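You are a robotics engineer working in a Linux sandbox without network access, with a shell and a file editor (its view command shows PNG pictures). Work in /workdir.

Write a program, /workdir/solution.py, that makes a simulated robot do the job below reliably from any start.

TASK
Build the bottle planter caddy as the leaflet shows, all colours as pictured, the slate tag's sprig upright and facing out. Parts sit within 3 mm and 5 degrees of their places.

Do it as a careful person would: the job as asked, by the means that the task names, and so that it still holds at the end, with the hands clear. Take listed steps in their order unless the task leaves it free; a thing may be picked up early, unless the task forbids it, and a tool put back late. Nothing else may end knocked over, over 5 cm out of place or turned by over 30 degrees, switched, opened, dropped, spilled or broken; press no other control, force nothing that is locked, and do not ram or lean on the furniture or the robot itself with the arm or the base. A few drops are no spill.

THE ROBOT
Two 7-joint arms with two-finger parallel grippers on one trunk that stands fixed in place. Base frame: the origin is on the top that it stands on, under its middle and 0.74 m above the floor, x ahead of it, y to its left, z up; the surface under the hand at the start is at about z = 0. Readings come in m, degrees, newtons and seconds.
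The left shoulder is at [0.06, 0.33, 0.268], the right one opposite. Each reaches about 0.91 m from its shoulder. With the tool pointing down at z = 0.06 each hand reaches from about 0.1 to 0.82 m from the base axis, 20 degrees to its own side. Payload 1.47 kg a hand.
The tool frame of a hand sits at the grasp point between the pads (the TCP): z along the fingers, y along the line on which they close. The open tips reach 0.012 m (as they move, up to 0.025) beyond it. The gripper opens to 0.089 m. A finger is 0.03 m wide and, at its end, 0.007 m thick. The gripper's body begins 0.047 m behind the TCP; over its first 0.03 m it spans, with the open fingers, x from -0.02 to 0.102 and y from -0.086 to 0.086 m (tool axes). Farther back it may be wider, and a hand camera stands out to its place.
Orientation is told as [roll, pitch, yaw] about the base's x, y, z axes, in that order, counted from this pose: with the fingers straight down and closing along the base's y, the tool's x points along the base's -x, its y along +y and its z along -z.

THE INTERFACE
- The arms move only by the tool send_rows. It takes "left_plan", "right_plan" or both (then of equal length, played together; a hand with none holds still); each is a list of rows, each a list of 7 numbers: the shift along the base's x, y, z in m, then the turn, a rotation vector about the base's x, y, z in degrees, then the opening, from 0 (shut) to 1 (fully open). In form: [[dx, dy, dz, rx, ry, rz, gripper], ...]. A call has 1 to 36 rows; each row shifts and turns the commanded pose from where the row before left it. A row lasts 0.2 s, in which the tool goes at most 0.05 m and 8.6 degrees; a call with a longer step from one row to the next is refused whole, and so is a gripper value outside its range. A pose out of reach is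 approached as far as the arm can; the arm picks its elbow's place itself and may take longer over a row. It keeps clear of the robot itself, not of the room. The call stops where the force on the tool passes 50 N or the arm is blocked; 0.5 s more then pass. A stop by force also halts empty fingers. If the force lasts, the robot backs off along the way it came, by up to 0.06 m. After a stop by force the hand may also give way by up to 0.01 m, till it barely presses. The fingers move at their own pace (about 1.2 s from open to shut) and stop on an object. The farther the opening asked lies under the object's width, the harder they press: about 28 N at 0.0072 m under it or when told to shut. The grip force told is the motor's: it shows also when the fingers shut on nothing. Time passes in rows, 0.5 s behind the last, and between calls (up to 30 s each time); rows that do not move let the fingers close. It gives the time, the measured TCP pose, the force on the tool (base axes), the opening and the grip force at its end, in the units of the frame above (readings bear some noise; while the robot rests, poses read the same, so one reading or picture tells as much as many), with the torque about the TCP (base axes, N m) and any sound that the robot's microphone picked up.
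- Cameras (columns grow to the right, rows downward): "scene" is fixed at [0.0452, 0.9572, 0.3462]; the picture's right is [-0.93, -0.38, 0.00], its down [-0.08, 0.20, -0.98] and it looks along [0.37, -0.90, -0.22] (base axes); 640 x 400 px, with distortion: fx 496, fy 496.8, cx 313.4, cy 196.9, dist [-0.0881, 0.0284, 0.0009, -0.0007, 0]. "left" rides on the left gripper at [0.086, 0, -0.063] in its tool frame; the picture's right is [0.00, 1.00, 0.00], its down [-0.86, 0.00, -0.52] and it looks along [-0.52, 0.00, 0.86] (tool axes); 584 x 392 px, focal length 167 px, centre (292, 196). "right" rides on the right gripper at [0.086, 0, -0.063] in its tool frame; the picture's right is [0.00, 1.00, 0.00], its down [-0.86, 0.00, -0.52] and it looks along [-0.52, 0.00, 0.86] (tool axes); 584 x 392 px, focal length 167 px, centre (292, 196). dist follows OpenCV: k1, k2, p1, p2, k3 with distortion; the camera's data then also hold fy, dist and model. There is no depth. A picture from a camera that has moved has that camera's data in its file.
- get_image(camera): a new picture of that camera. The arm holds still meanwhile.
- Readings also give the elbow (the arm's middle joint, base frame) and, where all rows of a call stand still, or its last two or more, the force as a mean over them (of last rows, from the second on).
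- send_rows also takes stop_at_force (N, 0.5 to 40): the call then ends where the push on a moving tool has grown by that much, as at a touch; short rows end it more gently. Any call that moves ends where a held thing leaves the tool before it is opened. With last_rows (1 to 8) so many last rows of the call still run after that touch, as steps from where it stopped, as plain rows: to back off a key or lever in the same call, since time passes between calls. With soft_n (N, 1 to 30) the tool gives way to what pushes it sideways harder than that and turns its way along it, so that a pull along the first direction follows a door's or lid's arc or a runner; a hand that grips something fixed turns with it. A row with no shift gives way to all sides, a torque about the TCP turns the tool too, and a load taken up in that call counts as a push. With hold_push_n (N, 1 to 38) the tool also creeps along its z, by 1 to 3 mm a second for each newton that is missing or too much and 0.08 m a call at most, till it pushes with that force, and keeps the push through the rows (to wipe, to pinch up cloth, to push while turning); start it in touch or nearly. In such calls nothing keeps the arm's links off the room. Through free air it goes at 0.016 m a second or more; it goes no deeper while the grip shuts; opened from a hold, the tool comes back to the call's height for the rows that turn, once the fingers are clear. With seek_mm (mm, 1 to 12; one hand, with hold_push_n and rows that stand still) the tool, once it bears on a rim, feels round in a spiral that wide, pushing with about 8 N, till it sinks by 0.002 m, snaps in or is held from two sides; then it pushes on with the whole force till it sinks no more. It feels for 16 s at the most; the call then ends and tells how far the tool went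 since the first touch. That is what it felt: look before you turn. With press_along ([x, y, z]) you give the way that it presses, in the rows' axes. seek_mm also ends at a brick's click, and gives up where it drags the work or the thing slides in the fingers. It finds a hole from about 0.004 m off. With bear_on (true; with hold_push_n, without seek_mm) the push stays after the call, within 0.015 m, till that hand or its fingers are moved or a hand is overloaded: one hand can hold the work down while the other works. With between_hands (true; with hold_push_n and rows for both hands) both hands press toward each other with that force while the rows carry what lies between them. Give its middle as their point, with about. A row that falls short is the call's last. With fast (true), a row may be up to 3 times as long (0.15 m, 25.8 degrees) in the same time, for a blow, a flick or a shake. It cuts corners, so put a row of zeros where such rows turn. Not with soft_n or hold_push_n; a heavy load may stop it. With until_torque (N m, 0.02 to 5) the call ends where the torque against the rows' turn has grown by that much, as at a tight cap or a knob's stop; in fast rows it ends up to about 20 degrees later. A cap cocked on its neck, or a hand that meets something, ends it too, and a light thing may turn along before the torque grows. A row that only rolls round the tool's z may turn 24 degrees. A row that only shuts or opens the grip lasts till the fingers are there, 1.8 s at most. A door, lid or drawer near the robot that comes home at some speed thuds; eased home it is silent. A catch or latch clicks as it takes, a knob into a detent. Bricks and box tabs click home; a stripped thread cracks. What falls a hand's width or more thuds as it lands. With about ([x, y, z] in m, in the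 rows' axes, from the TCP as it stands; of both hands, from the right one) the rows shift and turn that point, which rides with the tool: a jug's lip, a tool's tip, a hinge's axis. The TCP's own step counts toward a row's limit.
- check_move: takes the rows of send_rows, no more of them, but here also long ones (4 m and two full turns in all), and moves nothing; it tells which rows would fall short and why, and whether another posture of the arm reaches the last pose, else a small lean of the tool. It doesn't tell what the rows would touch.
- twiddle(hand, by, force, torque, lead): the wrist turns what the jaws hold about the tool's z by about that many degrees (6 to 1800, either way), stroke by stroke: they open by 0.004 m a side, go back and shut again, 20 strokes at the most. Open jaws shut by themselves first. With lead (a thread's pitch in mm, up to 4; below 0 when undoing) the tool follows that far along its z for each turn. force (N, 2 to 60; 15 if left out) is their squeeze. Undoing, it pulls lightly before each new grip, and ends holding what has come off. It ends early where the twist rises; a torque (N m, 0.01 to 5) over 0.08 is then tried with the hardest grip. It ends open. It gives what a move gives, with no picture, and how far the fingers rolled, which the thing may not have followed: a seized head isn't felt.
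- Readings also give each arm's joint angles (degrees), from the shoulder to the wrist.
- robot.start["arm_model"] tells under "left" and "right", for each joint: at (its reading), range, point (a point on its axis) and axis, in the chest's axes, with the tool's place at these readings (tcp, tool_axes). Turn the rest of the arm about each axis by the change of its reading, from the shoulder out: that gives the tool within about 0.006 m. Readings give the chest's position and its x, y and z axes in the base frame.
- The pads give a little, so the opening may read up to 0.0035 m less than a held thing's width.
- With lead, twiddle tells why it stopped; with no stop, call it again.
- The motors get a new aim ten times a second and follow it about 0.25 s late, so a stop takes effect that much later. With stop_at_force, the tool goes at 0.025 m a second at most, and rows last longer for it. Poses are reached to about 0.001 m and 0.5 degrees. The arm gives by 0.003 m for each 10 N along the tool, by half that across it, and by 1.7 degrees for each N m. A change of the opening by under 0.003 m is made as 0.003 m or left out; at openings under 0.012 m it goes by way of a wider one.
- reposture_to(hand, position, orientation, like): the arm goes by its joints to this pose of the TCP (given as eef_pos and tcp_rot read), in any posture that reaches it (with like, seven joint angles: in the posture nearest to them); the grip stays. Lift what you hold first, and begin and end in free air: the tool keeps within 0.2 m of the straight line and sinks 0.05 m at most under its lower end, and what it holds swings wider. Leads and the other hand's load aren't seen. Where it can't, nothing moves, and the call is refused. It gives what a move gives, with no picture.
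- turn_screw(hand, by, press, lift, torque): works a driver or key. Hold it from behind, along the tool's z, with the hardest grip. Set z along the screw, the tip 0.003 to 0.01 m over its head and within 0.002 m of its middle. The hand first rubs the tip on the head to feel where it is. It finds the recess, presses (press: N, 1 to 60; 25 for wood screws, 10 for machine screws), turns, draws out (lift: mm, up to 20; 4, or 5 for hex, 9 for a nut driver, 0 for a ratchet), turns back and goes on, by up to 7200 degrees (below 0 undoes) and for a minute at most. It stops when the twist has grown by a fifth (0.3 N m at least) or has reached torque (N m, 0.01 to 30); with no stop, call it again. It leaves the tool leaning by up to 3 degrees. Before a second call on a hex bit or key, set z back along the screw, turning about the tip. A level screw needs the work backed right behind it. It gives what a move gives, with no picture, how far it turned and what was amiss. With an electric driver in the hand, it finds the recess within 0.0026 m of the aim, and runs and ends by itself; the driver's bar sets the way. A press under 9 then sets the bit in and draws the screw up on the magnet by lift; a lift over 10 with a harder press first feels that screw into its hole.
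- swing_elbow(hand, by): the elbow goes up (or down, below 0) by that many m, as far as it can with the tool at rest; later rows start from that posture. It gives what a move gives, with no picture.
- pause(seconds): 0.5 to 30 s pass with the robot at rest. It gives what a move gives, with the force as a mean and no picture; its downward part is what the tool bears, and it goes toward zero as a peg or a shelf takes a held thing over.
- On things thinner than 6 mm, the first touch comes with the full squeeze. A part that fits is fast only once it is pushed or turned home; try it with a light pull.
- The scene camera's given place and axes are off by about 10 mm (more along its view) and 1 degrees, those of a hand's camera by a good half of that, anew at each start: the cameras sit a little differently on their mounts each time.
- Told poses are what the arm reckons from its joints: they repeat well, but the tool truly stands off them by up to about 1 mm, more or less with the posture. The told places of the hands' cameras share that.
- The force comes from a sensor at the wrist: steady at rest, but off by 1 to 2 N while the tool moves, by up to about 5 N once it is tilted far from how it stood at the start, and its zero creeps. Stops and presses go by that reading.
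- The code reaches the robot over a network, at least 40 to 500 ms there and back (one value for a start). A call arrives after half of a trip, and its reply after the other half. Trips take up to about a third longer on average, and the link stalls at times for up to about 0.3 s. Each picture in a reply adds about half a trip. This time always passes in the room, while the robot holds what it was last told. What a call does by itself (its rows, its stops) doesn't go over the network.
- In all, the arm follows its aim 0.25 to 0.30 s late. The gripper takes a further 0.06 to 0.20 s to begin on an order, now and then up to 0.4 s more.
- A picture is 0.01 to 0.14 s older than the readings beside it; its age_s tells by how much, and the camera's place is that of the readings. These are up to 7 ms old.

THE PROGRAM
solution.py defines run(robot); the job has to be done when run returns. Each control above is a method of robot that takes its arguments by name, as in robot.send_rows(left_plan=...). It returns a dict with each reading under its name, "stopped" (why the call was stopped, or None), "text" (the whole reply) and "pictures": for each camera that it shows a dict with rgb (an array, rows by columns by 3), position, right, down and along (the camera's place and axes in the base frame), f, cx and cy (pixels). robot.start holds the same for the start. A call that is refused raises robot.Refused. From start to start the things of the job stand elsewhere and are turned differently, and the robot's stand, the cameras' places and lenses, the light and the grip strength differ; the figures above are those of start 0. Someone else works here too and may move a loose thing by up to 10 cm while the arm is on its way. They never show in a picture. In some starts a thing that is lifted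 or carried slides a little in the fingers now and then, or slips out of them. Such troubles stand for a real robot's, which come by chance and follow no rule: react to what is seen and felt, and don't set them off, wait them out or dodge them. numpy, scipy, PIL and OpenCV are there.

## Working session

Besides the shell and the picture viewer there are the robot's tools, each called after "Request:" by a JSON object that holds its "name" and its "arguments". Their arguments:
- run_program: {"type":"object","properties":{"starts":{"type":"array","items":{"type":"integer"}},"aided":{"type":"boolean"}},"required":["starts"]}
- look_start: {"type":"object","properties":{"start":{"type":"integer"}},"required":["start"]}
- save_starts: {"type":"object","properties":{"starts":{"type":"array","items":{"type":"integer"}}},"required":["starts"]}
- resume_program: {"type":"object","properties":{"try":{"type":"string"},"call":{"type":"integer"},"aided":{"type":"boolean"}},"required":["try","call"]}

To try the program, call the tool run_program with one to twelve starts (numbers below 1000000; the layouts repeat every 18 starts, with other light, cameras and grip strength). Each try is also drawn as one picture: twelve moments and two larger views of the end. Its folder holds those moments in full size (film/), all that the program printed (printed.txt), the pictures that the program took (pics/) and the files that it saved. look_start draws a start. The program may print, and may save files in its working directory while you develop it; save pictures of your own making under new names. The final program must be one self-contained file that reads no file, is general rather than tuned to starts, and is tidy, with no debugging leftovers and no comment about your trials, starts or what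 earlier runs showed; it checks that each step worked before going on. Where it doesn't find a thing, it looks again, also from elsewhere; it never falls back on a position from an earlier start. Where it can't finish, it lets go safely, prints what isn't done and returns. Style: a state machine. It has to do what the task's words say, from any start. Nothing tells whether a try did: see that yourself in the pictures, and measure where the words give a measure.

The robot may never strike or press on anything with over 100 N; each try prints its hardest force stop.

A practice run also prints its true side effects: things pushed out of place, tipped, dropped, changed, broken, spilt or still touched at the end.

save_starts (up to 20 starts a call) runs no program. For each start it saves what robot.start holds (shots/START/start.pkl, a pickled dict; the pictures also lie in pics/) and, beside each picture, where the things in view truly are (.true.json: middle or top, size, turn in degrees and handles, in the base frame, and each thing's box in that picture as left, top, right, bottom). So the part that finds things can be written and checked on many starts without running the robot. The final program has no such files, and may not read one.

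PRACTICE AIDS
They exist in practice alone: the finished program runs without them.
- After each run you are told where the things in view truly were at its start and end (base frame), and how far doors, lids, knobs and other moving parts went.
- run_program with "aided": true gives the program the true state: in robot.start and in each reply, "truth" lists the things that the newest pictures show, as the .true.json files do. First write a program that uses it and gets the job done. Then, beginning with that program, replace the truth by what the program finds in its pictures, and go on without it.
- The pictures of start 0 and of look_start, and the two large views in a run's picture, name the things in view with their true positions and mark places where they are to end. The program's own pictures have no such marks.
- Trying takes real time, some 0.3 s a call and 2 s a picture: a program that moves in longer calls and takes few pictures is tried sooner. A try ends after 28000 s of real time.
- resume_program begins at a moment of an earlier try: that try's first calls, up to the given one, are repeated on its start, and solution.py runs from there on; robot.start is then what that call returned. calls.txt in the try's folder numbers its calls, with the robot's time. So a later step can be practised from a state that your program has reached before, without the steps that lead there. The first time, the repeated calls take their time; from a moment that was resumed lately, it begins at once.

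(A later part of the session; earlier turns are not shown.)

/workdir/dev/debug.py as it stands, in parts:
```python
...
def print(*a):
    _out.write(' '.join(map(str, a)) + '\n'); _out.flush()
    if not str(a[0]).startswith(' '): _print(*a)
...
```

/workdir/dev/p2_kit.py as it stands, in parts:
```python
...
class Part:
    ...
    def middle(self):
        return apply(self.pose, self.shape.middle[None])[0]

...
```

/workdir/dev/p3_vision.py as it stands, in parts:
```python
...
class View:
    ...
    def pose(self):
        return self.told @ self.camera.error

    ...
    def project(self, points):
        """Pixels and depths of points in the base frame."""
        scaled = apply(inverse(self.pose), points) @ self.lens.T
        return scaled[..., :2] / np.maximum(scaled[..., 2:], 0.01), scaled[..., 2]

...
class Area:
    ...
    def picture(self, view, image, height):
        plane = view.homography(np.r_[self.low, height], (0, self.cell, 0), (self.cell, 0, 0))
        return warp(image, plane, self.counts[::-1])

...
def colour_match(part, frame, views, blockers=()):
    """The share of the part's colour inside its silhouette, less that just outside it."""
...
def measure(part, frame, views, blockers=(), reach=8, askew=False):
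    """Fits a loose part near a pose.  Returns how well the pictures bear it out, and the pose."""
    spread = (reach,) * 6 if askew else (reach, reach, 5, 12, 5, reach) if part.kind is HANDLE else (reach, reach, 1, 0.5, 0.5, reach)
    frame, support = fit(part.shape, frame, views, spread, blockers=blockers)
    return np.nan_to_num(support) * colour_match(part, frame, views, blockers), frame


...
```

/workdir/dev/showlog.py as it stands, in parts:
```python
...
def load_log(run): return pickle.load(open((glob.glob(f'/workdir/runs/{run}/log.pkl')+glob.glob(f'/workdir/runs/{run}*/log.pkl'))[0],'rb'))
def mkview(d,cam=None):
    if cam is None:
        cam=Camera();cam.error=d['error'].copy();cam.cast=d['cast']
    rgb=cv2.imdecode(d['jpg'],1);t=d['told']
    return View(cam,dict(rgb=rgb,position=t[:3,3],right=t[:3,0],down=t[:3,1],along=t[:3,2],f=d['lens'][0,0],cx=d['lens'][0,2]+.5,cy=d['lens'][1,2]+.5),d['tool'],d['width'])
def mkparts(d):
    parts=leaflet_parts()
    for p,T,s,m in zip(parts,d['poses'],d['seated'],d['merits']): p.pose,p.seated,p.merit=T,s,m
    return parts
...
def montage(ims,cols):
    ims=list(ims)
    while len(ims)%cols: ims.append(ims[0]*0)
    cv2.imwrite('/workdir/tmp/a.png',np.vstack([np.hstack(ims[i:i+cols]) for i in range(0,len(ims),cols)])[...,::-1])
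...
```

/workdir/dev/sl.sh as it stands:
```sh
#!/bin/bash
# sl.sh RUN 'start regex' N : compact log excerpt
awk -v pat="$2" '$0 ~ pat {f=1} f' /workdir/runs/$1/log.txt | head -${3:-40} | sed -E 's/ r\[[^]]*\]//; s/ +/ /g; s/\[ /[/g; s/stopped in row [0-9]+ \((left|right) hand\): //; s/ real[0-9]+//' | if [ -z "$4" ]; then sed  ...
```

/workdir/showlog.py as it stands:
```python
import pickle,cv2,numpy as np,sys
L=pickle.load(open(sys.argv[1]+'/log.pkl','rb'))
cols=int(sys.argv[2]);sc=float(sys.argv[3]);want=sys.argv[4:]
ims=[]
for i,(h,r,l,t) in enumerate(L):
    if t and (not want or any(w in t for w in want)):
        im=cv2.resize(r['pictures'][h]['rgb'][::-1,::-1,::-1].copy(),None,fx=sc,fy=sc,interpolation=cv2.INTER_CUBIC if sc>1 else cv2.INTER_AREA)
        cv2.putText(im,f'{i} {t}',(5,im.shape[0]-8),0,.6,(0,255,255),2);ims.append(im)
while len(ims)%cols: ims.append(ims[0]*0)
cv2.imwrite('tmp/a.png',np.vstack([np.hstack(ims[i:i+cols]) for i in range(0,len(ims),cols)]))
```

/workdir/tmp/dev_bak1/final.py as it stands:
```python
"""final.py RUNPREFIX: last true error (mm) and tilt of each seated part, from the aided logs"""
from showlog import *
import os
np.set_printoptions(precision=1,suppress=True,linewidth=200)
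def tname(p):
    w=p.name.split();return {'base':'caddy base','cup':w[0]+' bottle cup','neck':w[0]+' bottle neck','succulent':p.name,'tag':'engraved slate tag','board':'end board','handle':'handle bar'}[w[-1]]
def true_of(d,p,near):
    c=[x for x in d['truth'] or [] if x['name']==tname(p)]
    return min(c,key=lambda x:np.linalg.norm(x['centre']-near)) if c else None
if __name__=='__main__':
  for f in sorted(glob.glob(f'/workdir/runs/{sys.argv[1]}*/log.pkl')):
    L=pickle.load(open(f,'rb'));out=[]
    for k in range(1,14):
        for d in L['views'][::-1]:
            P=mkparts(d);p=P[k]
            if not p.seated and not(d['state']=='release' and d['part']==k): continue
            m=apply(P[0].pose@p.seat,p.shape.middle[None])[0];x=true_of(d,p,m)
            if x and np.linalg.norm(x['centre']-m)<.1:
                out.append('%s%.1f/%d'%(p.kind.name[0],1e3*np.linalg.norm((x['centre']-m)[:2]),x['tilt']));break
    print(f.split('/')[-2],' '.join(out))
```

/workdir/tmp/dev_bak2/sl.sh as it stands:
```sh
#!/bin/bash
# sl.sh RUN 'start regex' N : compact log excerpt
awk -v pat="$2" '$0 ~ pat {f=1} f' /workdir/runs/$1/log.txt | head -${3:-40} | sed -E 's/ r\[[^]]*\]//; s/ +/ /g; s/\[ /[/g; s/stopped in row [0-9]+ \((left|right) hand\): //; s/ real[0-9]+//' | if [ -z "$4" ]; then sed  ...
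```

Request:
{"name": "run_program", "arguments": {"starts": [18,19,20,21,23], "aided": true}}

```text
start 18: the program ran to its end; ended at 1244 s after 795 calls; force stops 0; side effects: none; picture: runs/021_start18/film.png
truly, at the start (base frame, m): caddy base middle [0.314, 0.068, 0.017], turned 83.0 degrees; green bottle cup middle [0.458, 0.424, 0.035], turned -175.0 degrees; green bottle neck middle [0.528, 0.295, 0.04], turned -98.0 degrees; green succulent middle [0.582, -0.26, 0.031], turned -115.0 degrees; amber bottle cup middle [0.463, 0.197, 0.035], turned 173.0 degrees; amber bottle neck middle [0.211, 0.331, 0.04], turned -123.0 degrees; purple succulent middle [0.198, -0.203, 0.031], turned -116.0 degrees; blue bottle cup middle [0.122, 0.239, 0.035], turned -94.0 degrees; blue bottle neck middle [0.344, 0.406, 0.04], turned -176.0 degrees; yellow succulent middle [0.383, -0.163, 0.031], turned -94.0 degrees; end board middle [0.365, -0.3, 0.115], turned 0.0 degrees; end board middle [0.435, -0.3, 0.115], turned 0.0 degrees; handle bar middle [0.465, -0.032, 0.019], turned -81.0 degrees; engraved slate tag middle [0.295, -0.3, 0.037], turned -90.0 degrees; green lantern pane middle [0.392, -0.408, 0.071], turned -90.0 degrees; blue lantern pane middle [0.342, -0.408, 0.071], turned -90.0 degrees
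truly, at the end (base frame, m): caddy base middle [0.314, 0.068, 0.017], turned 83.0 degrees; green bottle cup middle [0.297, 0.0, 0.049], turned 118.0 degrees; green bottle neck middle [0.297, 0.0, 0.072], turned -144.0 degrees; green succulent middle [0.297, 0.0, 0.111], turned -72.0 degrees; amber bottle cup middle [0.306, 0.07, 0.049], turned 147.0 degrees; amber bottle neck middle [0.306, 0.069, 0.072], turned 155.0 degrees; purple succulent middle [0.306, 0.069, 0.111], turned -93.0 degrees; blue bottle cup middle [0.315, 0.139, 0.049], turned 8.0 degrees; blue bottle neck middle [0.315, 0.139, 0.071], turned 117.0 degrees; yellow succulent middle [0.315, 0.139, 0.111], turned -61.0 degrees; end board middle [0.3, -0.053, 0.117], turned 83.0 degrees; end board middle [0.328, 0.19, 0.117], turned 83.0 degrees; handle bar middle [0.314, 0.069, 0.207], turned -97.0 degrees; engraved slate tag middle [0.353, 0.064, 0.039], turned 83.0 degrees; grooved post middle [0.393, -0.82, 0.075], turned -90.0 degrees; lantern base middle [0.335, -0.67, 0.081], turned -90.0 degrees
truly, parts that move: door lever turns from 0 (shut) to 40 (open) degrees: -0 at the start, -0 to -0 on the way, -0 at the end
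amber neck: the left hand did not arrive (the held thing left the tool)
slate tag: the right hand did not arrive (the held thing left the tool)
handle: the right hand did not arrive (the held thing left the tool)
The caddy is built.
sim 1243.6 MB 601 cpu 158 real 1077 views 181

start 19: the program ran to its end; ended at 2751 s after 1761 calls; force stops 0; side effects: none; picture: runs/021_start19/film.png
truly, at the start (base frame, m): caddy base middle [0.294, 0.026, 0.017], turned -91.0 degrees; green bottle cup middle [0.092, 0.148, 0.035], turned 61.0 degrees; green bottle neck middle [0.298, 0.398, 0.04], turned -25.0 degrees; green succulent middle [0.344, -0.184, 0.031], turned 89.0 degrees; amber bottle cup middle [0.187, 0.106, 0.035], turned 171.0 degrees; amber bottle neck middle [0.201, 0.338, 0.04], turned 23.0 degrees; purple succulent middle [0.151, -0.018, 0.031], turned 43.0 degrees; blue bottle cup middle [0.381, 0.212, 0.035], turned -85.0 degrees; blue bottle neck middle [0.5, 0.343, 0.04], turned -155.0 degrees; yellow succulent middle [0.179, -0.139, 0.031], turned -78.0 degrees; end board middle [0.365, -0.3, 0.115], turned 0.0 degrees; end board middle [0.435, -0.3, 0.115], turned 0.0 degrees; handle bar middle [0.412, -0.026, 0.019], turned -93.0 degrees; engraved slate tag middle [0.295, -0.3, 0.037], turned -90.0 degrees; planter leaflet middle [0.614, 0.016, 0.133], turned -93.0 degrees; green lantern pane middle [0.392, -0.408, 0.071], turned -90.0 degrees
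truly, at the end (base frame, m): caddy base middle [0.294, 0.026, 0.017], turned -91.0 degrees; green bottle cup middle [0.303, 0.096, 0.049], turned 99.0 degrees; green bottle neck middle [0.303, 0.096, 0.071], turned -85.0 degrees; green succulent middle [0.301, 0.096, 0.111], turned 110.0 degrees; amber bottle cup middle [0.302, 0.026, 0.049], turned -179.0 degrees; amber bottle neck middle [0.302, 0.026, 0.071], turned -22.0 degrees; purple succulent middle [0.151, -0.018, 0.031], turned 43.0 degrees; blue bottle cup middle [0.301, -0.043, 0.049], turned -126.0 degrees; blue bottle neck middle [0.301, -0.043, 0.071], turned 144.0 degrees; yellow succulent middle [0.179, -0.139, 0.031], turned -78.0 degrees; end board middle [0.435, -0.3, 0.115], turned 0.0 degrees; handle bar middle [0.412, -0.026, 0.019], turned -93.0 degrees; engraved slate tag middle [0.295, -0.3, 0.037], turned -90.0 degrees; grooved post middle [0.393, -0.82, 0.075], turned -90.0 degrees; lantern base middle [0.335, -0.67, 0.081], turned -90.0 degrees
truly, parts that move: door lever turns from 0 (shut) to 40 (open) degrees: -0 at the start, -0 to -0 on the way, -0 at the end
green neck: the left hand did not arrive (the held thing left the tool)
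amber neck: it is not where it was
amber neck: the left hand did not arrive (the held thing left the tool)
green succulent: the left hand did not arrive (the held thing left the tool)
green succulent: it is not where it was
green succulent: it is not where it was
green succulent: it is not where it was
green succulent: it is not where it was
green succulent: it is not where it was
green succulent: it is not where it was
green succulent: it is not where it was
green succulent: it is not where it was
green succulent: it is not where it was
green succulent: it is not where it was
green succulent: it is not where it was
green succulent: it is not where it was
green succulent: it is not where it was
green succulent: it is not where it was
green succulent: it is not where it was
green succulent: it is not where it was
green succulent: it is not where it was
green succulent: it is not where it was
green succulent: it is not where it was
green succulent: it is not where it was
green succulent: it is not where it was
green succulent: it is not where it was
green succulent: it is not where it was
green succulent: it is not where it was
green succulent: it is not where it was
green succulent: it is not where it was
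green succulent: it is not where it was
green succulent: it is not where it was
green succulent: it is not where it was
green succulent: it is not where it was
green succulent: it is not where it was
green succulent: it is not where it was
green succulent: it is not where it was
green succulent: it is not where it was
green succulent: it is not where it was
green succulent: it is not where it was
Not done: green succulent, purple succulent, yellow succulent, slate tag, left end board, right end board, handle.
sim 2751.2 MB 639 cpu 613 real 2345 views 592

start 20: the program ran to its end; ended at 810 s after 401 calls; force stops 0; side effects: none; picture: runs/021_start20/film.png
truly, at the start (base frame, m): caddy base middle [0.277, 0.054, 0.017], turned -97.0 degrees; green bottle cup middle [0.254, 0.264, 0.035], turned -93.0 degrees; green bottle neck middle [0.381, 0.317, 0.04], turned -85.0 degrees; green succulent middle [0.107, 0.033, 0.031], turned 116.0 degrees; amber bottle cup middle [0.487, 0.391, 0.035], turned 157.0 degrees; amber bottle neck middle [0.225, 0.441, 0.04], turned 78.0 degrees; purple succulent middle [0.418, -0.131, 0.031], turned 94.0 degrees; blue bottle cup middle [0.138, 0.249, 0.035], turned -118.0 degrees; blue bottle neck middle [0.3, 0.461, 0.04], turned -100.0 degrees; yellow succulent middle [0.044, -0.096, 0.031], turned 34.0 degrees; end board middle [0.331, -0.237, 0.115], turned -2.0 degrees; end board middle [0.401, -0.239, 0.115], turned -2.0 degrees; handle bar middle [0.428, 0.079, 0.019], turned -93.0 degrees; engraved slate tag middle [0.261, -0.235, 0.037], turned -92.0 degrees; planter leaflet middle [0.576, 0.071, 0.133], turned -90.0 degrees; handle rest middle [0.428, 0.079, 0.006], turned -93.0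 degrees
truly, at the end (base frame, m): caddy base middle [0.277, 0.054, 0.017], turned -97.0 degrees; green bottle cup middle [0.292, 0.122, 0.049], turned -120.0 degrees; green bottle neck middle [0.381, 0.317, 0.04], turned -85.0 degrees; green succulent middle [0.107, 0.033, 0.031], turned 116.0 degrees; amber bottle cup middle [0.284, 0.053, 0.049], turned 100.0 degrees; amber bottle neck middle [0.225, 0.441, 0.04], turned 78.0 degrees; blue bottle cup middle [0.281, -0.01, 0.059], turned -142.0 degrees; blue bottle neck middle [0.3, 0.461, 0.04], turned -100.0 degrees; yellow succulent middle [0.044, -0.096, 0.031], turned 34.0 degrees; handle bar middle [0.428, 0.079, 0.019], turned -93.0 degrees; engraved slate tag middle [0.261, -0.235, 0.037], turned -92.0 degrees; grooved post middle [0.342, -0.77, 0.075], turned -90.0 degrees; post rack middle [0.315, -0.77, 0.015], turned -90.0 degrees; lantern base middle [0.285, -0.62, 0.081], turned -90.0 degrees
truly, parts that move: door lever turns from 0 (shut) to 40 (open) degrees: -0 at the start, -0 to -0 on the way, -0 at the end
blue cup: the left hand did not arrive (the held thing left the tool)
blue cup: the left hand did not arrive (out of reach)
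blue cup: the fingers shut to 0.043 m
blue cup: the fingers shut to 0.043 m
blue cup: the fingers shut to 0.043 m
blue cup: it is not where it was
blue cup: the left hand did not arrive (out of reach)
blue cup: the left hand did not arrive (out of reach)
blue cup: the left hand did not arrive (out of reach)
blue cup: the left hand did not arrive (out of reach)
blue cup: the fingers shut to 0.043 m
blue cup: the fingers shut to 0.043 m
blue cup: the fingers shut to 0.042 m
blue cup: the fingers shut to 0.042 m
blue cup: the fingers shut to 0.042 m
blue cup: the fingers shut to 0.042 m
blue cup: the fingers shut to 0.042 m
blue cup: the fingers shut to 0.042 m
Not done: blue cup, green neck, amber neck, blue neck, green succulent, purple succulent, yellow succulent, slate tag, left end board, right end board, handle.
sim 809.6 MB 604 cpu 180 real 687 views 89

start 21: the program ran to its end; ended at 2922 s after 1396 calls; force stops 0; side effects: none; picture: runs/021_start21/film.png
truly, at the start (base frame, m): caddy base middle [0.275, 0.034, 0.017], turned -88.0 degrees; green bottle cup middle [0.234, 0.456, 0.035], turned -172.0 degrees; green bottle neck middle [0.483, 0.358, 0.04], turned 83.0 degrees; green succulent middle [0.394, -0.137, 0.031], turned 153.0 degrees; amber bottle cup middle [0.376, 0.503, 0.035], turned 172.0 degrees; amber bottle neck middle [0.148, 0.202, 0.04], turned 59.0 degrees; purple succulent middle [0.143, -0.053, 0.031], turned 61.0 degrees; blue bottle cup middle [0.359, 0.257, 0.035], turned 93.0 degrees; blue bottle neck middle [0.208, 0.291, 0.04], turned -135.0 degrees; yellow succulent middle [0.586, -0.213, 0.031], turned -42.0 degrees; end board middle [0.315, -0.25, 0.115], turned 0.0 degrees; end board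 middle [0.385, -0.25, 0.115], turned 0.0 degrees; handle bar middle [0.406, 0.062, 0.019], turned -83.0 degrees; engraved slate tag middle [0.245, -0.25, 0.037], turned -90.0 degrees; red lantern pane middle [0.392, -0.358, 0.071], turned -90.0 degrees; green lantern pane middle [0.342, -0.358, 0.071], turned -90.0 degrees
truly, at the end (base frame, m): caddy base middle [0.275, 0.034, 0.017], turned -88.0 degrees; green bottle cup middle [0.28, 0.105, 0.049], turned 102.0 degrees; green bottle neck middle [0.28, 0.105, 0.071], turned 35.0 degrees; green succulent middle [0.28, 0.106, 0.111], turned -165.0 degrees; amber bottle cup middle [0.283, 0.035, 0.049], turned 94.0 degrees; amber bottle neck middle [0.283, 0.035, 0.071], turned 93.0 degrees; purple succulent middle [0.282, 0.035, 0.111], turned 54.0 degrees; blue bottle cup middle [0.284, -0.036, 0.049], turned -8.0 degrees; blue bottle neck middle [0.285, -0.036, 0.071], turned 177.0 degrees; yellow succulent middle [0.284, -0.036, 0.111], turned -116.0 degrees; end board middle [0.271, 0.156, 0.117], turned 92.0 degrees; end board middle [0.279, -0.087, 0.117], turned 92.0 degrees; handle bar middle [0.274, 0.034, 0.207], turned -88.0 degrees; engraved slate tag middle [0.236, 0.033, 0.039], turned -89.0 degrees; grooved post middle [0.343, -0.77, 0.075], turned -90.0 degrees; post rack middle [0.315, -0.77, 0.015], turned -90.0 degrees
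truly, parts that move: door lever turns from 0 (shut) to 40 (open) degrees: -0 at the start, -0 to -0 on the way, -0 at the end
blue cup: the left hand did not arrive (the held thing left the tool)
amber neck: it is not where it was
amber neck: no grip serves to fetch it and set it down
amber neck: no grip serves to fetch it and set it down
yellow succulent: no clear way
yellow succulent: no clear way
yellow succulent: no clear way
yellow succulent: the right hand did not arrive (the held thing left the tool)
yellow succulent: the left hand did not arrive (stopped in row 8 (left hand): the held thing left the tool; the commanded pose is now the measured one)
slate tag: it does not go in
The caddy is built.
sim 2921.7 MB 602 cpu 415 real 2329 views 327

start 23: the program ran to its end; ended at 1564 s after 793 calls; force stops 0; side effects: none; picture: runs/021_start23/film.png
truly, at the start (base frame, m): caddy base middle [0.317, 0.118, 0.017], turned -94.0 degrees; green bottle cup middle [0.179, 0.28, 0.035], turned 157.0 degrees; green bottle neck middle [0.41, 0.492, 0.04], turned -62.0 degrees; green succulent middle [0.197, 0.037, 0.031], turned 97.0 degrees; amber bottle cup middle [0.198, 0.186, 0.035], turned 105.0 degrees; amber bottle neck middle [0.233, 0.446, 0.04], turned 115.0 degrees; purple succulent middle [0.24, -0.096, 0.031], turned -154.0 degrees; blue bottle cup middle [0.317, 0.528, 0.035], turned 0.0 degrees; blue bottle neck middle [0.527, 0.406, 0.04], turned -90.0 degrees; yellow succulent middle [0.435, -0.086, 0.031], turned 136.0 degrees; end board middle [0.365, -0.2, 0.115], turned 0.0 degrees; end board middle [0.435, -0.2, 0.115], turned 0.0 degrees; handle bar middle [0.457, 0.156, 0.019], turned -104.0 degrees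; engraved slate tag middle [0.295, -0.2, 0.037], turned -90.0 degrees; blue lantern pane middle [0.342, -0.308, 0.071], turned -90.0 degrees; green lantern pane middle [0.392, -0.308, 0.071], turned -90.0 degrees
truly, at the end (base frame, m): caddy base middle [0.317, 0.118, 0.017], turned -94.0 degrees; green bottle cup middle [0.331, 0.187, 0.049], turned 153.0 degrees; green bottle neck middle [0.331, 0.187, 0.071], turned -117.0 degrees; green succulent middle [0.197, 0.037, 0.031], turned 97.0 degrees; amber bottle cup middle [0.325, 0.117, 0.049], turned 81.0 degrees; amber bottle neck middle [0.325, 0.117, 0.071], turned 53.0 degrees; purple succulent middle [0.24, -0.096, 0.031], turned -154.0 degrees; blue bottle cup middle [0.319, 0.047, 0.049], turned -85.0 degrees; blue bottle neck middle [0.452, 0.343, 0.021], turned -135.0 degrees; yellow succulent middle [0.435, -0.086, 0.031], turned 136.0 degrees; end board middle [0.365, -0.2, 0.115], turned 0.0 degrees; end board middle [0.435, -0.2, 0.115], turned 0.0 degrees; handle bar middle [0.456, 0.156, 0.019], turned -105.0 degrees; engraved slate tag middle [0.295, -0.2, 0.037], turned -90.0 degrees; grooved post middle [0.393, -0.72, 0.075], turned -90.0 degrees
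truly, parts that move: door lever turns from 0 (shut) to 40 (open) degrees: -0 at the start, -0 to -0 on the way, -0 at the end
amber neck: the left hand did not arrive (the held thing left the tool)
blue neck: the left hand did not arrive (the held thing left the tool)
blue neck: it is not where it seemed to be
blue neck: the blue neck is not to be found
blue neck: the blue neck is not to be found
blue neck: the blue neck is not to be found
Not done: blue neck, green succulent, purple succulent, yellow succulent, slate tag, left end board, right end board, handle.
sim 1563.5 MB 786 cpu 194 real 1171 views 228
```

```bash
cd /workdir/dev; grep -vE '^    ' ../runs/021_start19/log.txt | awk '/DROP green succ/{f=1} f' | head -32 | cut -c1-200; echo; grep -vE '^    ' ../runs/021_start23/log.txt | awk '/DROP blue neck/{f=1} f' | head -24 | cut -c1-200
```

```text
 DROP green succulent [0.304, 0.096, 0.189]
green succulent: the left hand did not arrive (the held thing left the tool)
 [recover] green succulent t770 real703
 [choose] green succulent t773 real704
 [search] green succulent t773 real704
  relocate green succulent 0.41 [(np.float64(0.13), [18, -10, -3], 129, True)]
  check green succulent 6 2.6 0.55 0.51
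 [inspect] green succulent t792 real723
  check green succulent 6 1.3 0.46 0.28
 [choose] green succulent t817 real736
 [plan] green succulent t817 real736
  option left 1.1 open 0.066 [[338.0, -44.0, 141.0, 83.0, -0.0, 0.0], [258.0, -61.0, 60.0, 81.0, 0.0, 0.0]]
 [approach] green succulent t817 real742
  seen green succulent 0.0 0.41 [0. 0. 0.]
green succulent: it is not where it was
 [recover] green succulent t824 real744
 [choose] green succulent t826 real745
 [search] green succulent t826 real745
  relocate green succulent 0.41 [(np.float64(0.12), [32, 0, 16], 118, True)]
  check green succulent 6 1.8 0.51 0.52
 [inspect] green succulent t844 real767
  check green succulent 6 1.1 0.45 0.27
 [choose] green succulent t873 real782
 [plan] green succulent t873 real782
  option left 1.1 open 0.066 [[338.0, -44.0, 141.0, 83.0, -0.0, 0.0], [258.0, -61.0, 60.0, 81.0, 0.0, 0.0]]
 [approach] green succulent t873 real790
  seen green succulent 0.0 0.41 [0. 0. 0.]
green succulent: it is not where it was
 [recover] green succulent t882 real792
 [choose] green succulent t884 real792
 [search] green succulent t884 real792
  relocate green succulent 0.41 [(np.float64(0.1), [32, -2, 11], 112, True)]

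 DROP blue neck [0.43, 0.141, 0.22]
blue neck: the left hand did not arrive (the held thing left the tool)
 [recover] blue neck t789 real668
 [choose] blue neck t792 real669
 [search] blue neck t792 real669
  relocate blue neck 0.6 [(np.float64(0.2), [452, 343, 20], 75, False), (np.float64(0.11), [250, 474, 206], 75, True)]
 [inspect] blue neck t816 real691
  relocate blue neck 0.6 [(np.float64(0.1), [413, 375, 21], 74, False), (np.float64(0.08), [417, 347, 27], 87, True)]
blue neck: it is not where it seemed to be
 [recover] blue neck t849 real713
 [choose] blue neck t857 real716
 [search] blue neck t857 real716
  relocate blue neck 0.6 [(np.float64(0.05), [416, 389, 21], 74, False), (np.float64(0.09), [720, 43, 153], 127, True)]
  check blue neck 6 2.7 0.28 0.25
  relocate blue neck 0.6 [(np.float64(0.08), [347, -317, 52], 0, False), (np.float64(0.11), [357, -305, 95], 78, True)]
blue neck: the blue neck is not to be found
 [recover] blue neck t1045 real847
 [choose] blue neck t1071 real856
 [search] blue neck t1071 real856
  relocate blue neck 0.6 [(np.float64(0.06), [422, 388, 21], 74, False), (np.float64(0.11), [724, 57, 154], 115, True)]
  check blue neck 6 1.9 0.3 0.25
  relocate blue neck 0.6 [(np.float64(0.1), [348, -317, 51], 0, False), (np.float64(0.12), [348, -307, 82], 89, True)]
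blue neck: the blue neck is not to be found
 [recover] blue neck t1285 real1001
```

```bash
cd /workdir/dev; W=150 ./sl.sh 021_start20 'DROP blue cup' 95 | grep -v 'view' | grep -v ' n[0-9]* d.*g89 -> .*w88' | head -60
```

```text
 DROP blue cup [0.278, -0.023, 0.163]
blue cup: the left hand did not arrive (the held thing left the tool)
 [recover] blue cup t422
 #206 t424 l n1 d[0. 0. 0.] g63 -> p[278.3 -23. 162.5] w63.2 F[-0.2 -0.1 -1.1] 
 #207 t425 l n2 d[0. 0. 10.] g63 -> p[278.1 -23.4 172. ] w63.2 F[-0.1 -0.4 -1.3] 
 [choose] blue cup t425
 [search] blue cup t425
 relocate blue cup 0.31 [(np.float64(0.09), [19, 13, 35], 0, False), (np.float64(0.29), [32, -1, 98], 109, True)]
 [inspect] blue cup t449
 #223 reposture_to l -> p[55.6 32.2 300.2] 
 !! ["left hand out of reach, approached as far as the arm can: row 6 (row 6: the arm would meet the robot's body; short by 0.004 m and 7.0 degrees)"]
blue cup: the left hand did not arrive (out of reach)
 [recover] blue cup t479
 [choose] blue cup t481
 [plan] blue cup t481
 #235 check every row is in reac
 #236 check every row is in reac
 option left 7.9 open 0.07 [[333.0, -95.0, 112.0, 274.0, -19.0, 4.0], [432.0, 7.0, 39.0, 263.0, 1.0, 10.0]]
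 [approach] blue cup t481
 seen blue cup 0.32 0.31 [1.5 1.2 -1.8]
 [grip] blue cup t493
 #240 t495 l n3 d[1.2 -1.2 -10. ] g70 -> p[33. -3.3 171.6] w69.8 F[-0.3 0.2 -0.2] 
 #241 t499 l n16 d[0.5 2.5 -60.3] g70 F5 -> p[33.7 -1.1 110.3] w69.8 F[-0.3 0.2 -0.3] 
 #242 t500 l n1 d[0. 0. 0.] g42 -> p[33.9 -1.7 112. ] w42.5 F[0.3 -2.4 1.5] 
blue cup: the fingers shut to 0.043 m
 [recover] blue cup t500
 #243 t502 l n1 d[0. 0. 0.] g63 -> p[34. -1.3 110.9] w63.6 F[-0.1 -0.3 -0.4] 
 #244 t505 l n9 d[0. 0. 80.7] g63 -> p[34.3 -1.2 191.7] w63.6 F[-0.6 -0.2 -0.5] 
 [choose] blue cup t505
 [plan] blue cup t505
 #245 check every row is in reac
 #246 check every row is in reac
 option left 6.2 open 0.07 [[330.0, -95.0, 111.0, 275.0, -16.0, -6.0], [207.0, -20.0, 39.0, 290.0, -3.0, 9.0]]
 [approach] blue cup t505
 seen blue cup 0.33 0.31 [-0. -1. -0.5]
 [grip] blue cup t512
 #250 t514 l n3 d[-0.2 1.2 -10. ] g70 -> p[33.7 2.6 171.5] w69.8 F[-0.3 0.1 0.1] 
 #251 t518 l n16 d[-0.3 -2.1 -60.1] g70 F5 -> p[33.2 0.2 110.5] w69.8 F[0. 0.1 0. ] 
 #252 t520 l n1 d[0. 0. 0.] g42 -> p[33.4 2.3 111.2] w42.9 F[0.7 4.5 3.5] 
blue cup: the fingers shut to 0.043 m
 [recover] blue cup t520
 #253 t522 l n1 d[0. 0. 0.] g63 -> p[33.6 2.8 111.7] w63.2 F[-0.4 0.1 -0.1] 
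 #254 t525 l n8 d[0. 0. 78.1] g63 -> p[33.8 0.3 189.4] w63.2 F[0.2 0.1 -0.2] 
 [choose] blue cup t525
 [plan] blue cup t525
 #255 check every row is in reac
 #256 check every row is in reac
 option left 6.4 open 0.07 [[333.0, -95.0, 111.0, 274.0, -15.0, 4.0], [207.0, -20.0, 39.0, 290.0, -3.0, 9.0]]
 [approach] blue cup t525
 seen blue cup 0.33 0.31 [0. 0.4 -0.4]
 [grip] blue cup t533
 #260 t535 l n3 d[-0.2 -2.9 -10. ] g70 -> p[32.5 -4.1 171.4] w69.8 F[-0.4 0. -0.2] 
 #261 t539 l n16 d[0.9 2.8 -60.3] g70 F5 -> p[34. -1.8 110.5] w69.8 F[-0.2 0.1 -0.6] 
 #262 t540 l n1 d[-0.4 0.3 0.4] g70 F5 -> p[33.3 -1.4 110.5] w69.8 F[-0.4 -0.3 -0.4] 
 #263 t542 l n1 d[0. 0. 0.] g42 -> p[33.8 -2.8 111.9] w42.5 F[0.1 -2.9 1.6] 
blue cup: the fingers shut to 0.043 m
 [recover] blue cup t542
 #264 t544 l n1 d[0. 0. 0.] g63 -> p[32.9 -1.6 110.7] w63.6 F[0. -0.1 -0.1] 
 #265 t546 l n8 d[0. 0. 79.6] g63 -> p[33.5 -1.8 190.1] w63.6 F[-0.3 0.2 -0.2] 
 [choose] blue cup t546
```

```bash
cd /workdir/dev; grep -n -A40 'DROP blue cup' ../runs/021_start20/log.txt | grep view | head -12 | tr -d '\n'; echo; grep -A70 'DROP blue neck' ../runs/021_start23/log.txt | grep -E 'view|\[[a-z]+\]' | head -16 | tr -d '\n'; python3 drops.py 021 | awk '!s[$2 $4 $5 $7 $9]++'
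```

```text
275-    #210 view 59278-    #213 view 60280-    #215 view 61282-    #217 view 62284-    #219 view 63286-    #221 view 64292-    #225 view 65295-    #228 view 66298-    #231 view 67
 [recover] blue neck t789 real668 [choose] blue neck t792 real669 [search] blue neck t792 real669    #408 view 105    #410 view 106    #412 view 107    #414 view 108    #416 view 109    #419 view 110 [inspect] blue neck t816 real691    #422 view 111    #424 view 112    #426 view 113    #429 view 114    #432 view 115    #435 view 1160 18 73 amber neck z 102 tilt 72 away 47 ONBASE
1 18 117 slate tag z 37 tilt 0 away 30 
2 18 162 handle z 19 tilt 0 away 49 
3 19 65 green neck z 40 tilt 0 away 24 
4 19 84 amber neck z 21 tilt 73 away 132 
5 19 98 amber neck z 71 tilt 1 away 51 ONBASE
6 19 124 green succulent z 111 tilt 7 away 46 ONBASE
42 20 59 blue cup z 59 tilt 20 away 51 ONBASE
44 21 59 blue cup z 27 tilt 90 away 71 
45 21 95 amber neck z 21 tilt 73 away 88 
48 21 174 yellow succulent z 24 tilt 81 away 113 
50 23 85 amber neck z 74 tilt 0 away 98 ONBASE
51 23 105 blue neck z 21 tilt 75 away 217 
```

```bash
cd /workdir/dev; python3 showlog.py 021_start20 3 0.9 59n 61n 63n 65n 66n 67n; cp ../tmp/a.png ../tmp/b.png; python3 showlog.py 021_start23 3 0.9 106n 108n 111n 112n 114n 116n
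```

```text
(no output)
```

View /workdir/tmp/b.png

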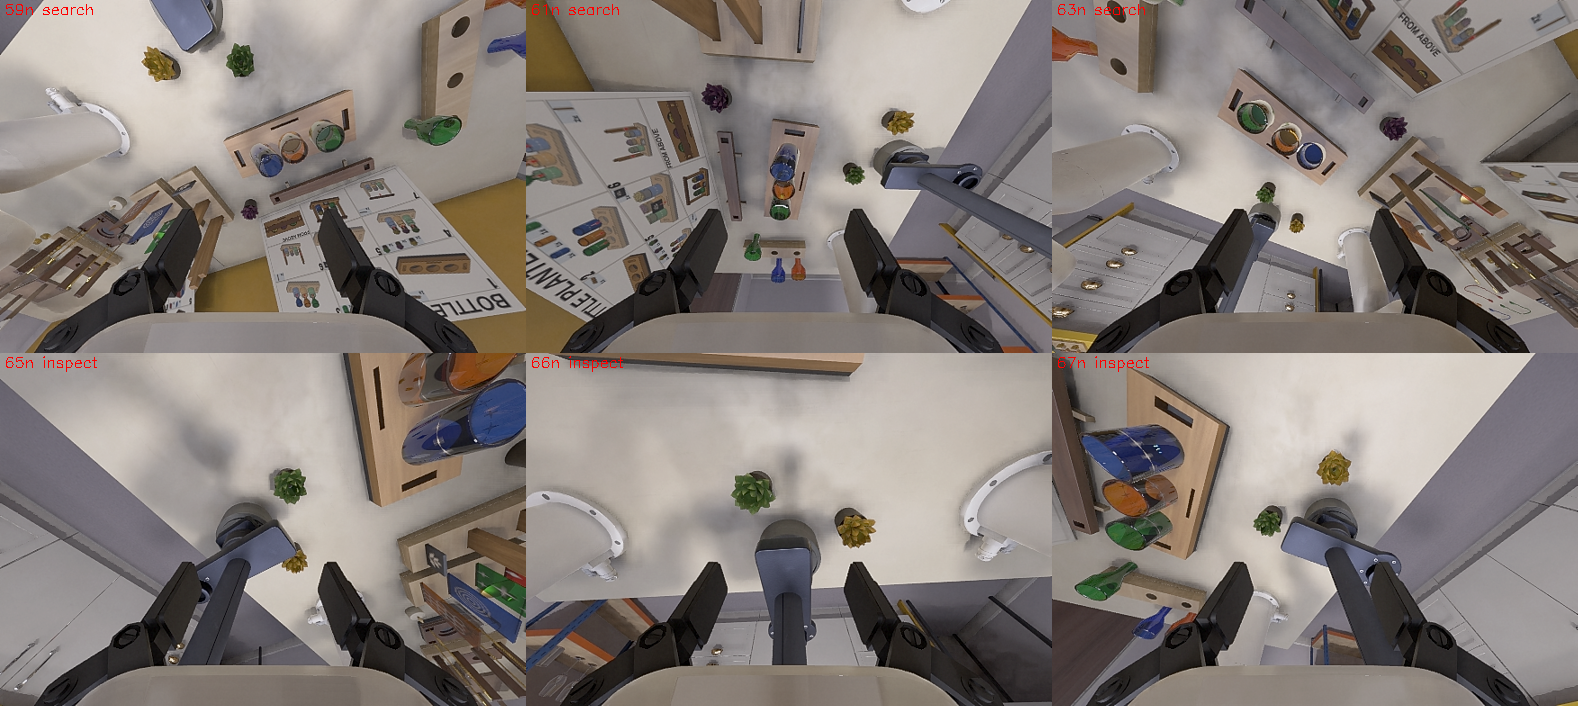

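View /workdir/tmp/a.png

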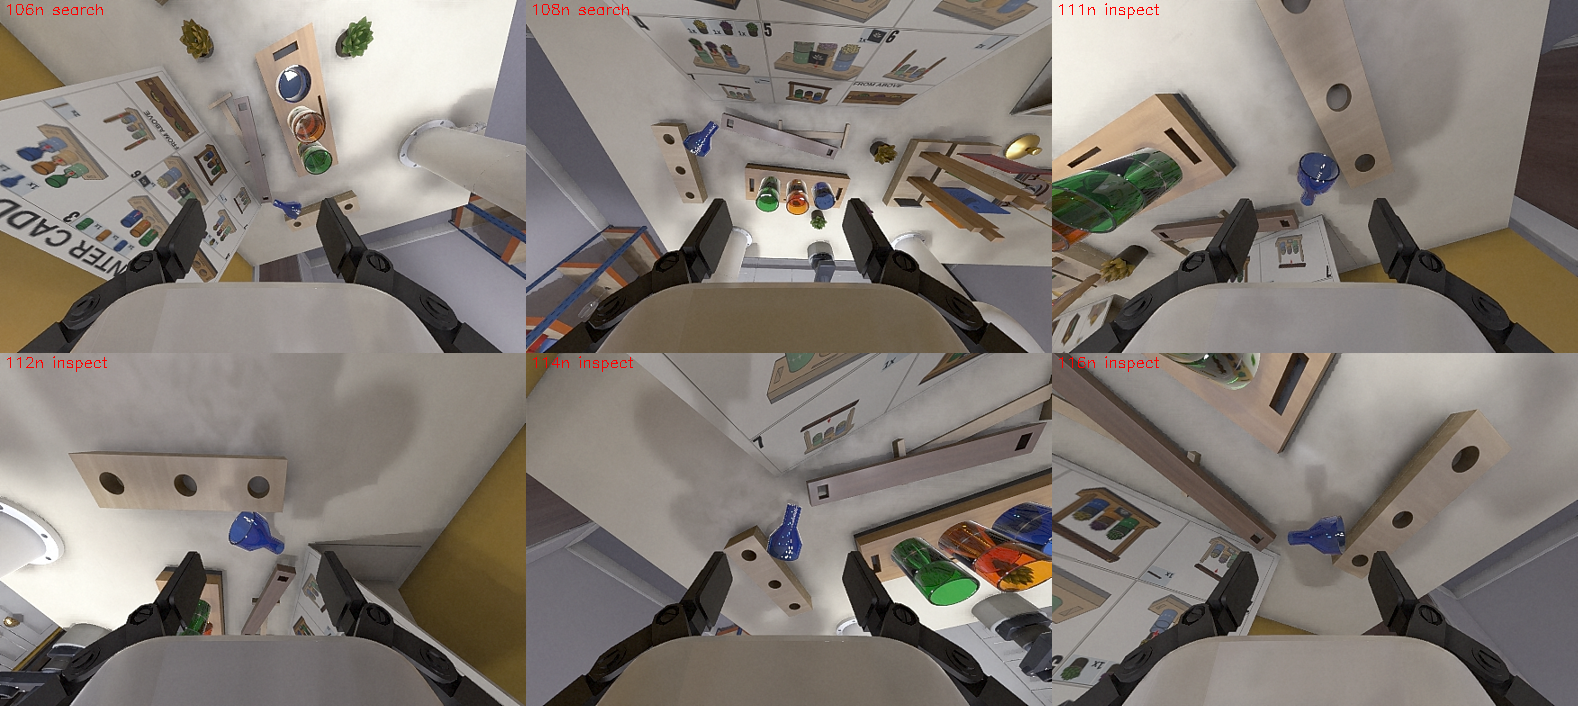

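```bash
cd /workdir/dev; cat > t26.py <<'EOF'
from final import *
L=load_log(sys.argv[1]);last=None
for i in range(int(sys.argv[3]),min(int(sys.argv[4]),len(L['views']))):
    d=L['views'][i]
    for x in d['truth'] or []:
        if sys.argv[2] in x['name']:
            s=(tuple(np.int32(np.array(x['centre'])*1e3).tolist()),x['tilt'],x.get('turn',x.get('yaw')))
            if s!=last: print(i,d['state'],*s,end=' | ')
            last=s
EOF
python3 t26.py 021_start23 'blue bottle neck' 104 160; echo; echo;  python3 t26.py 021_start21 'amber bottle neck' 90 135; echo; echo; python3 t26.py 021_start19 'amber bottle neck' 80 110; echo; echo; python3 t26.py 021_start21 'blue bottle cup' 57 80; echo; grep -vE '^    ' ../runs/021_start21/log.txt | awk '/amber neck: it is not/{f=1} f' | head -90 | grep -vE 'choose|recover|base |seated|held' | cut -c1-180
```

```text
104 grip (527, 406, 40) 0 -90.0 | 105 search (452, 343, 21) 75 -135.0 | 

90 carry (148, 202, 40) 0 59.0 | 94 approach (149, 90, 21) 73 29.0 | 95 search (149, 90, 21) 73 30.0 | 132 grip (149, 90, 21) 73 29.0 | 133 carry (149, 90, 122) 73 78.0 | 134 seat (149, 89, 81) 74 78.0 | 

80 seat (201, 338, 40) 0 23.0 | 83 approach (199, 261, 34) 59 12.0 | 84 search (199, 243, 21) 73 7.0 | 97 grip (199, 243, 21) 73 6.0 | 98 search (302, 26, 71) 1 -21.0 | 

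57 approach (359, 257, 35) 0 93.0 | 59 search (267, 248, 27) 90 96.0 | 72 grip (267, 247, 27) 90 96.0 | 73 carry (377, 502, 128) 90 45.0 | 74 seat (377, 502, 54) 91 45.0 | 75 seat (378, 501, 27) 90 45.0 | 76 inspect (377, 500, 27) 90 45.0 | 
amber neck: it is not where it was
 [search] amber neck t772 real672
  relocate amber neck 0.36 [(np.float64(0.38), [148, 90, 20], 74, False), (np.float64(0.31), [148, 90, 20], 73, True)]
 [inspect] amber neck t797 real698
  relocate amber neck 0.36 [(np.float64(0.46), [148, 90, 20], 74, False), (np.float64(0.36), [148, 90, 20], 73, True)]
 [plan] amber neck t832 real722
amber neck: no grip serves to fetch it and set it down
 [search] amber neck t884 real758
  relocate amber neck 0.36 [(np.float64(0.38), [148, 90, 20], 74, False), (np.float64(0.3), [148, 90, 20], 73, True)]
 [inspect] amber neck t921 real788
  relocate amber neck 0.36 [(np.float64(0.44), [148, 90, 20], 74, False), (np.float64(0.36), [148, 90, 20], 73, True)]
 [plan] amber neck t959 real815
amber neck: no grip serves to fetch it and set it down
 [search] amber neck t1022 real878
  relocate amber neck 0.36 [(np.float64(0.39), [148, 90, 20], 74, False), (np.float64(0.31), [148, 90, 20], 73, True)]
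 [inspect] amber neck t1055 real906
  relocate amber neck 0.36 [(np.float64(0.46), [148, 90, 20], 73, False), (np.float64(0.37), [148, 90, 20], 73, True)]
 [plan] amber neck t1090 real931
  option left 3.5 open 0.07 [[236.0, -68.0, 40.0, 153.0, 8.0, 15.0], [236.0, -72.0, 41.0, 207.0, -7.0, 14.0]]
 [approach] amber neck t1090 real952
  seen amber neck 0.53 0.36 [ 0.4  0.3 -0.4]
 [grip] amber neck t1119 real956
 [carry] amber neck t1132 real963
 [seat] amber neck t1135 real967
 [release] amber neck t1162 real988
 [inspect] amber neck t1168 real991
  relocate amber neck 0.36 [(np.float64(0.51), [148, 90, 20], 73, False), (np.float64(0.41), [148, 90, 20], 73, True)]
 [plan] amber neck t1194 real1013
  option right 10.1 open 0.07 [[448.0, 81.0, 40.0, 53.0, -19.0, 14.0], [422.0, 58.0, 107.0, 54.0, 40.0, -29.0]]
 [approach] amber neck t1237 real1039
  seen amber neck 0.51 0.36 [ 2.7 -0.9 -0.8]
 [grip] amber neck t1251 real1044
 [carry] amber neck t1269 real1055
 [seat] amber neck t1280 real1065
 [release] amber neck t1309 real1090
 [verify] amber neck t1314 real1094
  check amber neck 1 1.6 0.53 0.3
 [inspect] amber neck t1314 real1094
  check amber neck 6 2.8 0.55 0.37
 [plan] blue neck t1345 real1111
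  option left 3.5 open 0.07 [[157.0, -15.0, 77.0, 174.0, 2.0, 20.0], [431.0, -58.0, 110.0, 170.0, 4.0, 20.0]]
 [approach] blue neck t1367 real1123
  seen blue neck 0.48 0.4 [-1.2 -0.   0.6]
 [grip] blue neck t1376 real1128
 [carry] blue neck t1389 real1138
 [seat] blue neck t1400 real1148
 [release] blue neck t1424 real1172
 [verify] blue neck t1428 real1175
  check blue neck 1 1.5 0.53 0.38
 [plan] green succulent t1428 real1175
  option left 1.7 open 0.066 [[574.0, -54.0, 62.0, 174.0, 0.0, -0.0], [314.0, -46.0, 140.0, 198.0, 0.0, -0.0]]
 [approach] green succulent t1428 real1178
  seen green succulent 0.25 0.35 [-1.7 -0.7  0.2]
 [grip] green succulent t1436 real1181
 [carry] green succulent t1450 real1188
 [seat] green succulent t1456 real1193
 [release] green succulent t1478 real1209
 [verify] green succulent t1482 real1213
  check green succulent 1 1.2 0.42 0.38
 [plan] purple succulent t1482 real1213
  option left 1.8 open 0.066 [[391.0, -78.0, 61.0, 208.0, -1.0, -0.0], [369.0, -53.0, 140.0, 175.0, 0.0, -0.0]]
 [approach] purple succulent t1482 real1217
  seen purple succulent 0.27 0.39 [-1.1  0.  -0. ]
 [grip] purple succulent t1491 real1220
 [carry] purple succulent t1503 real1226
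 [seat] purple succulent t1508 real1230
```

```bash
cd /workdir/dev; cat > t27.py <<'EOF'
from final import *
L=load_log('021_start23');D=L['views'];ims=[]
P=mkparts(D[111]);p=P[6];print(p.name,p.middle(),p.pose[:3,2])
for i in (106,108,111,112,114,116):
    d=D[i];v=mkview(d);im=picture(d,2,True,v,[p,P[0]]);c=np.int32(v.project(p.middle()[None])[0][0]*2)
    im=np.pad(im,((200,200),(200,200),(0,0)));ims.append(im[c[1]:c[1]+400,c[0]:c[0]+400]);print(i,measure(p,p.pose,[v],[q for q in P if q is not p and q.pose is not None])[0],colour_match(p,p.pose,[v]))
montage(ims,3)
EOF
python3 t27.py
```

```text
blue neck [0.5 0.3 0. ] [-0.7  0.7  0.3]
106 0.21758559230838048 0.29183558129242076
108 0.24656271447652703 0.2942679599891458
111 0.38174108092712633 0.48631417205881344
112 0.2973983865793444 0.3862055357846594
114 0.30171205791726563 0.34126774872005405
116 0.20571026467927567 0.2614290949923061
```

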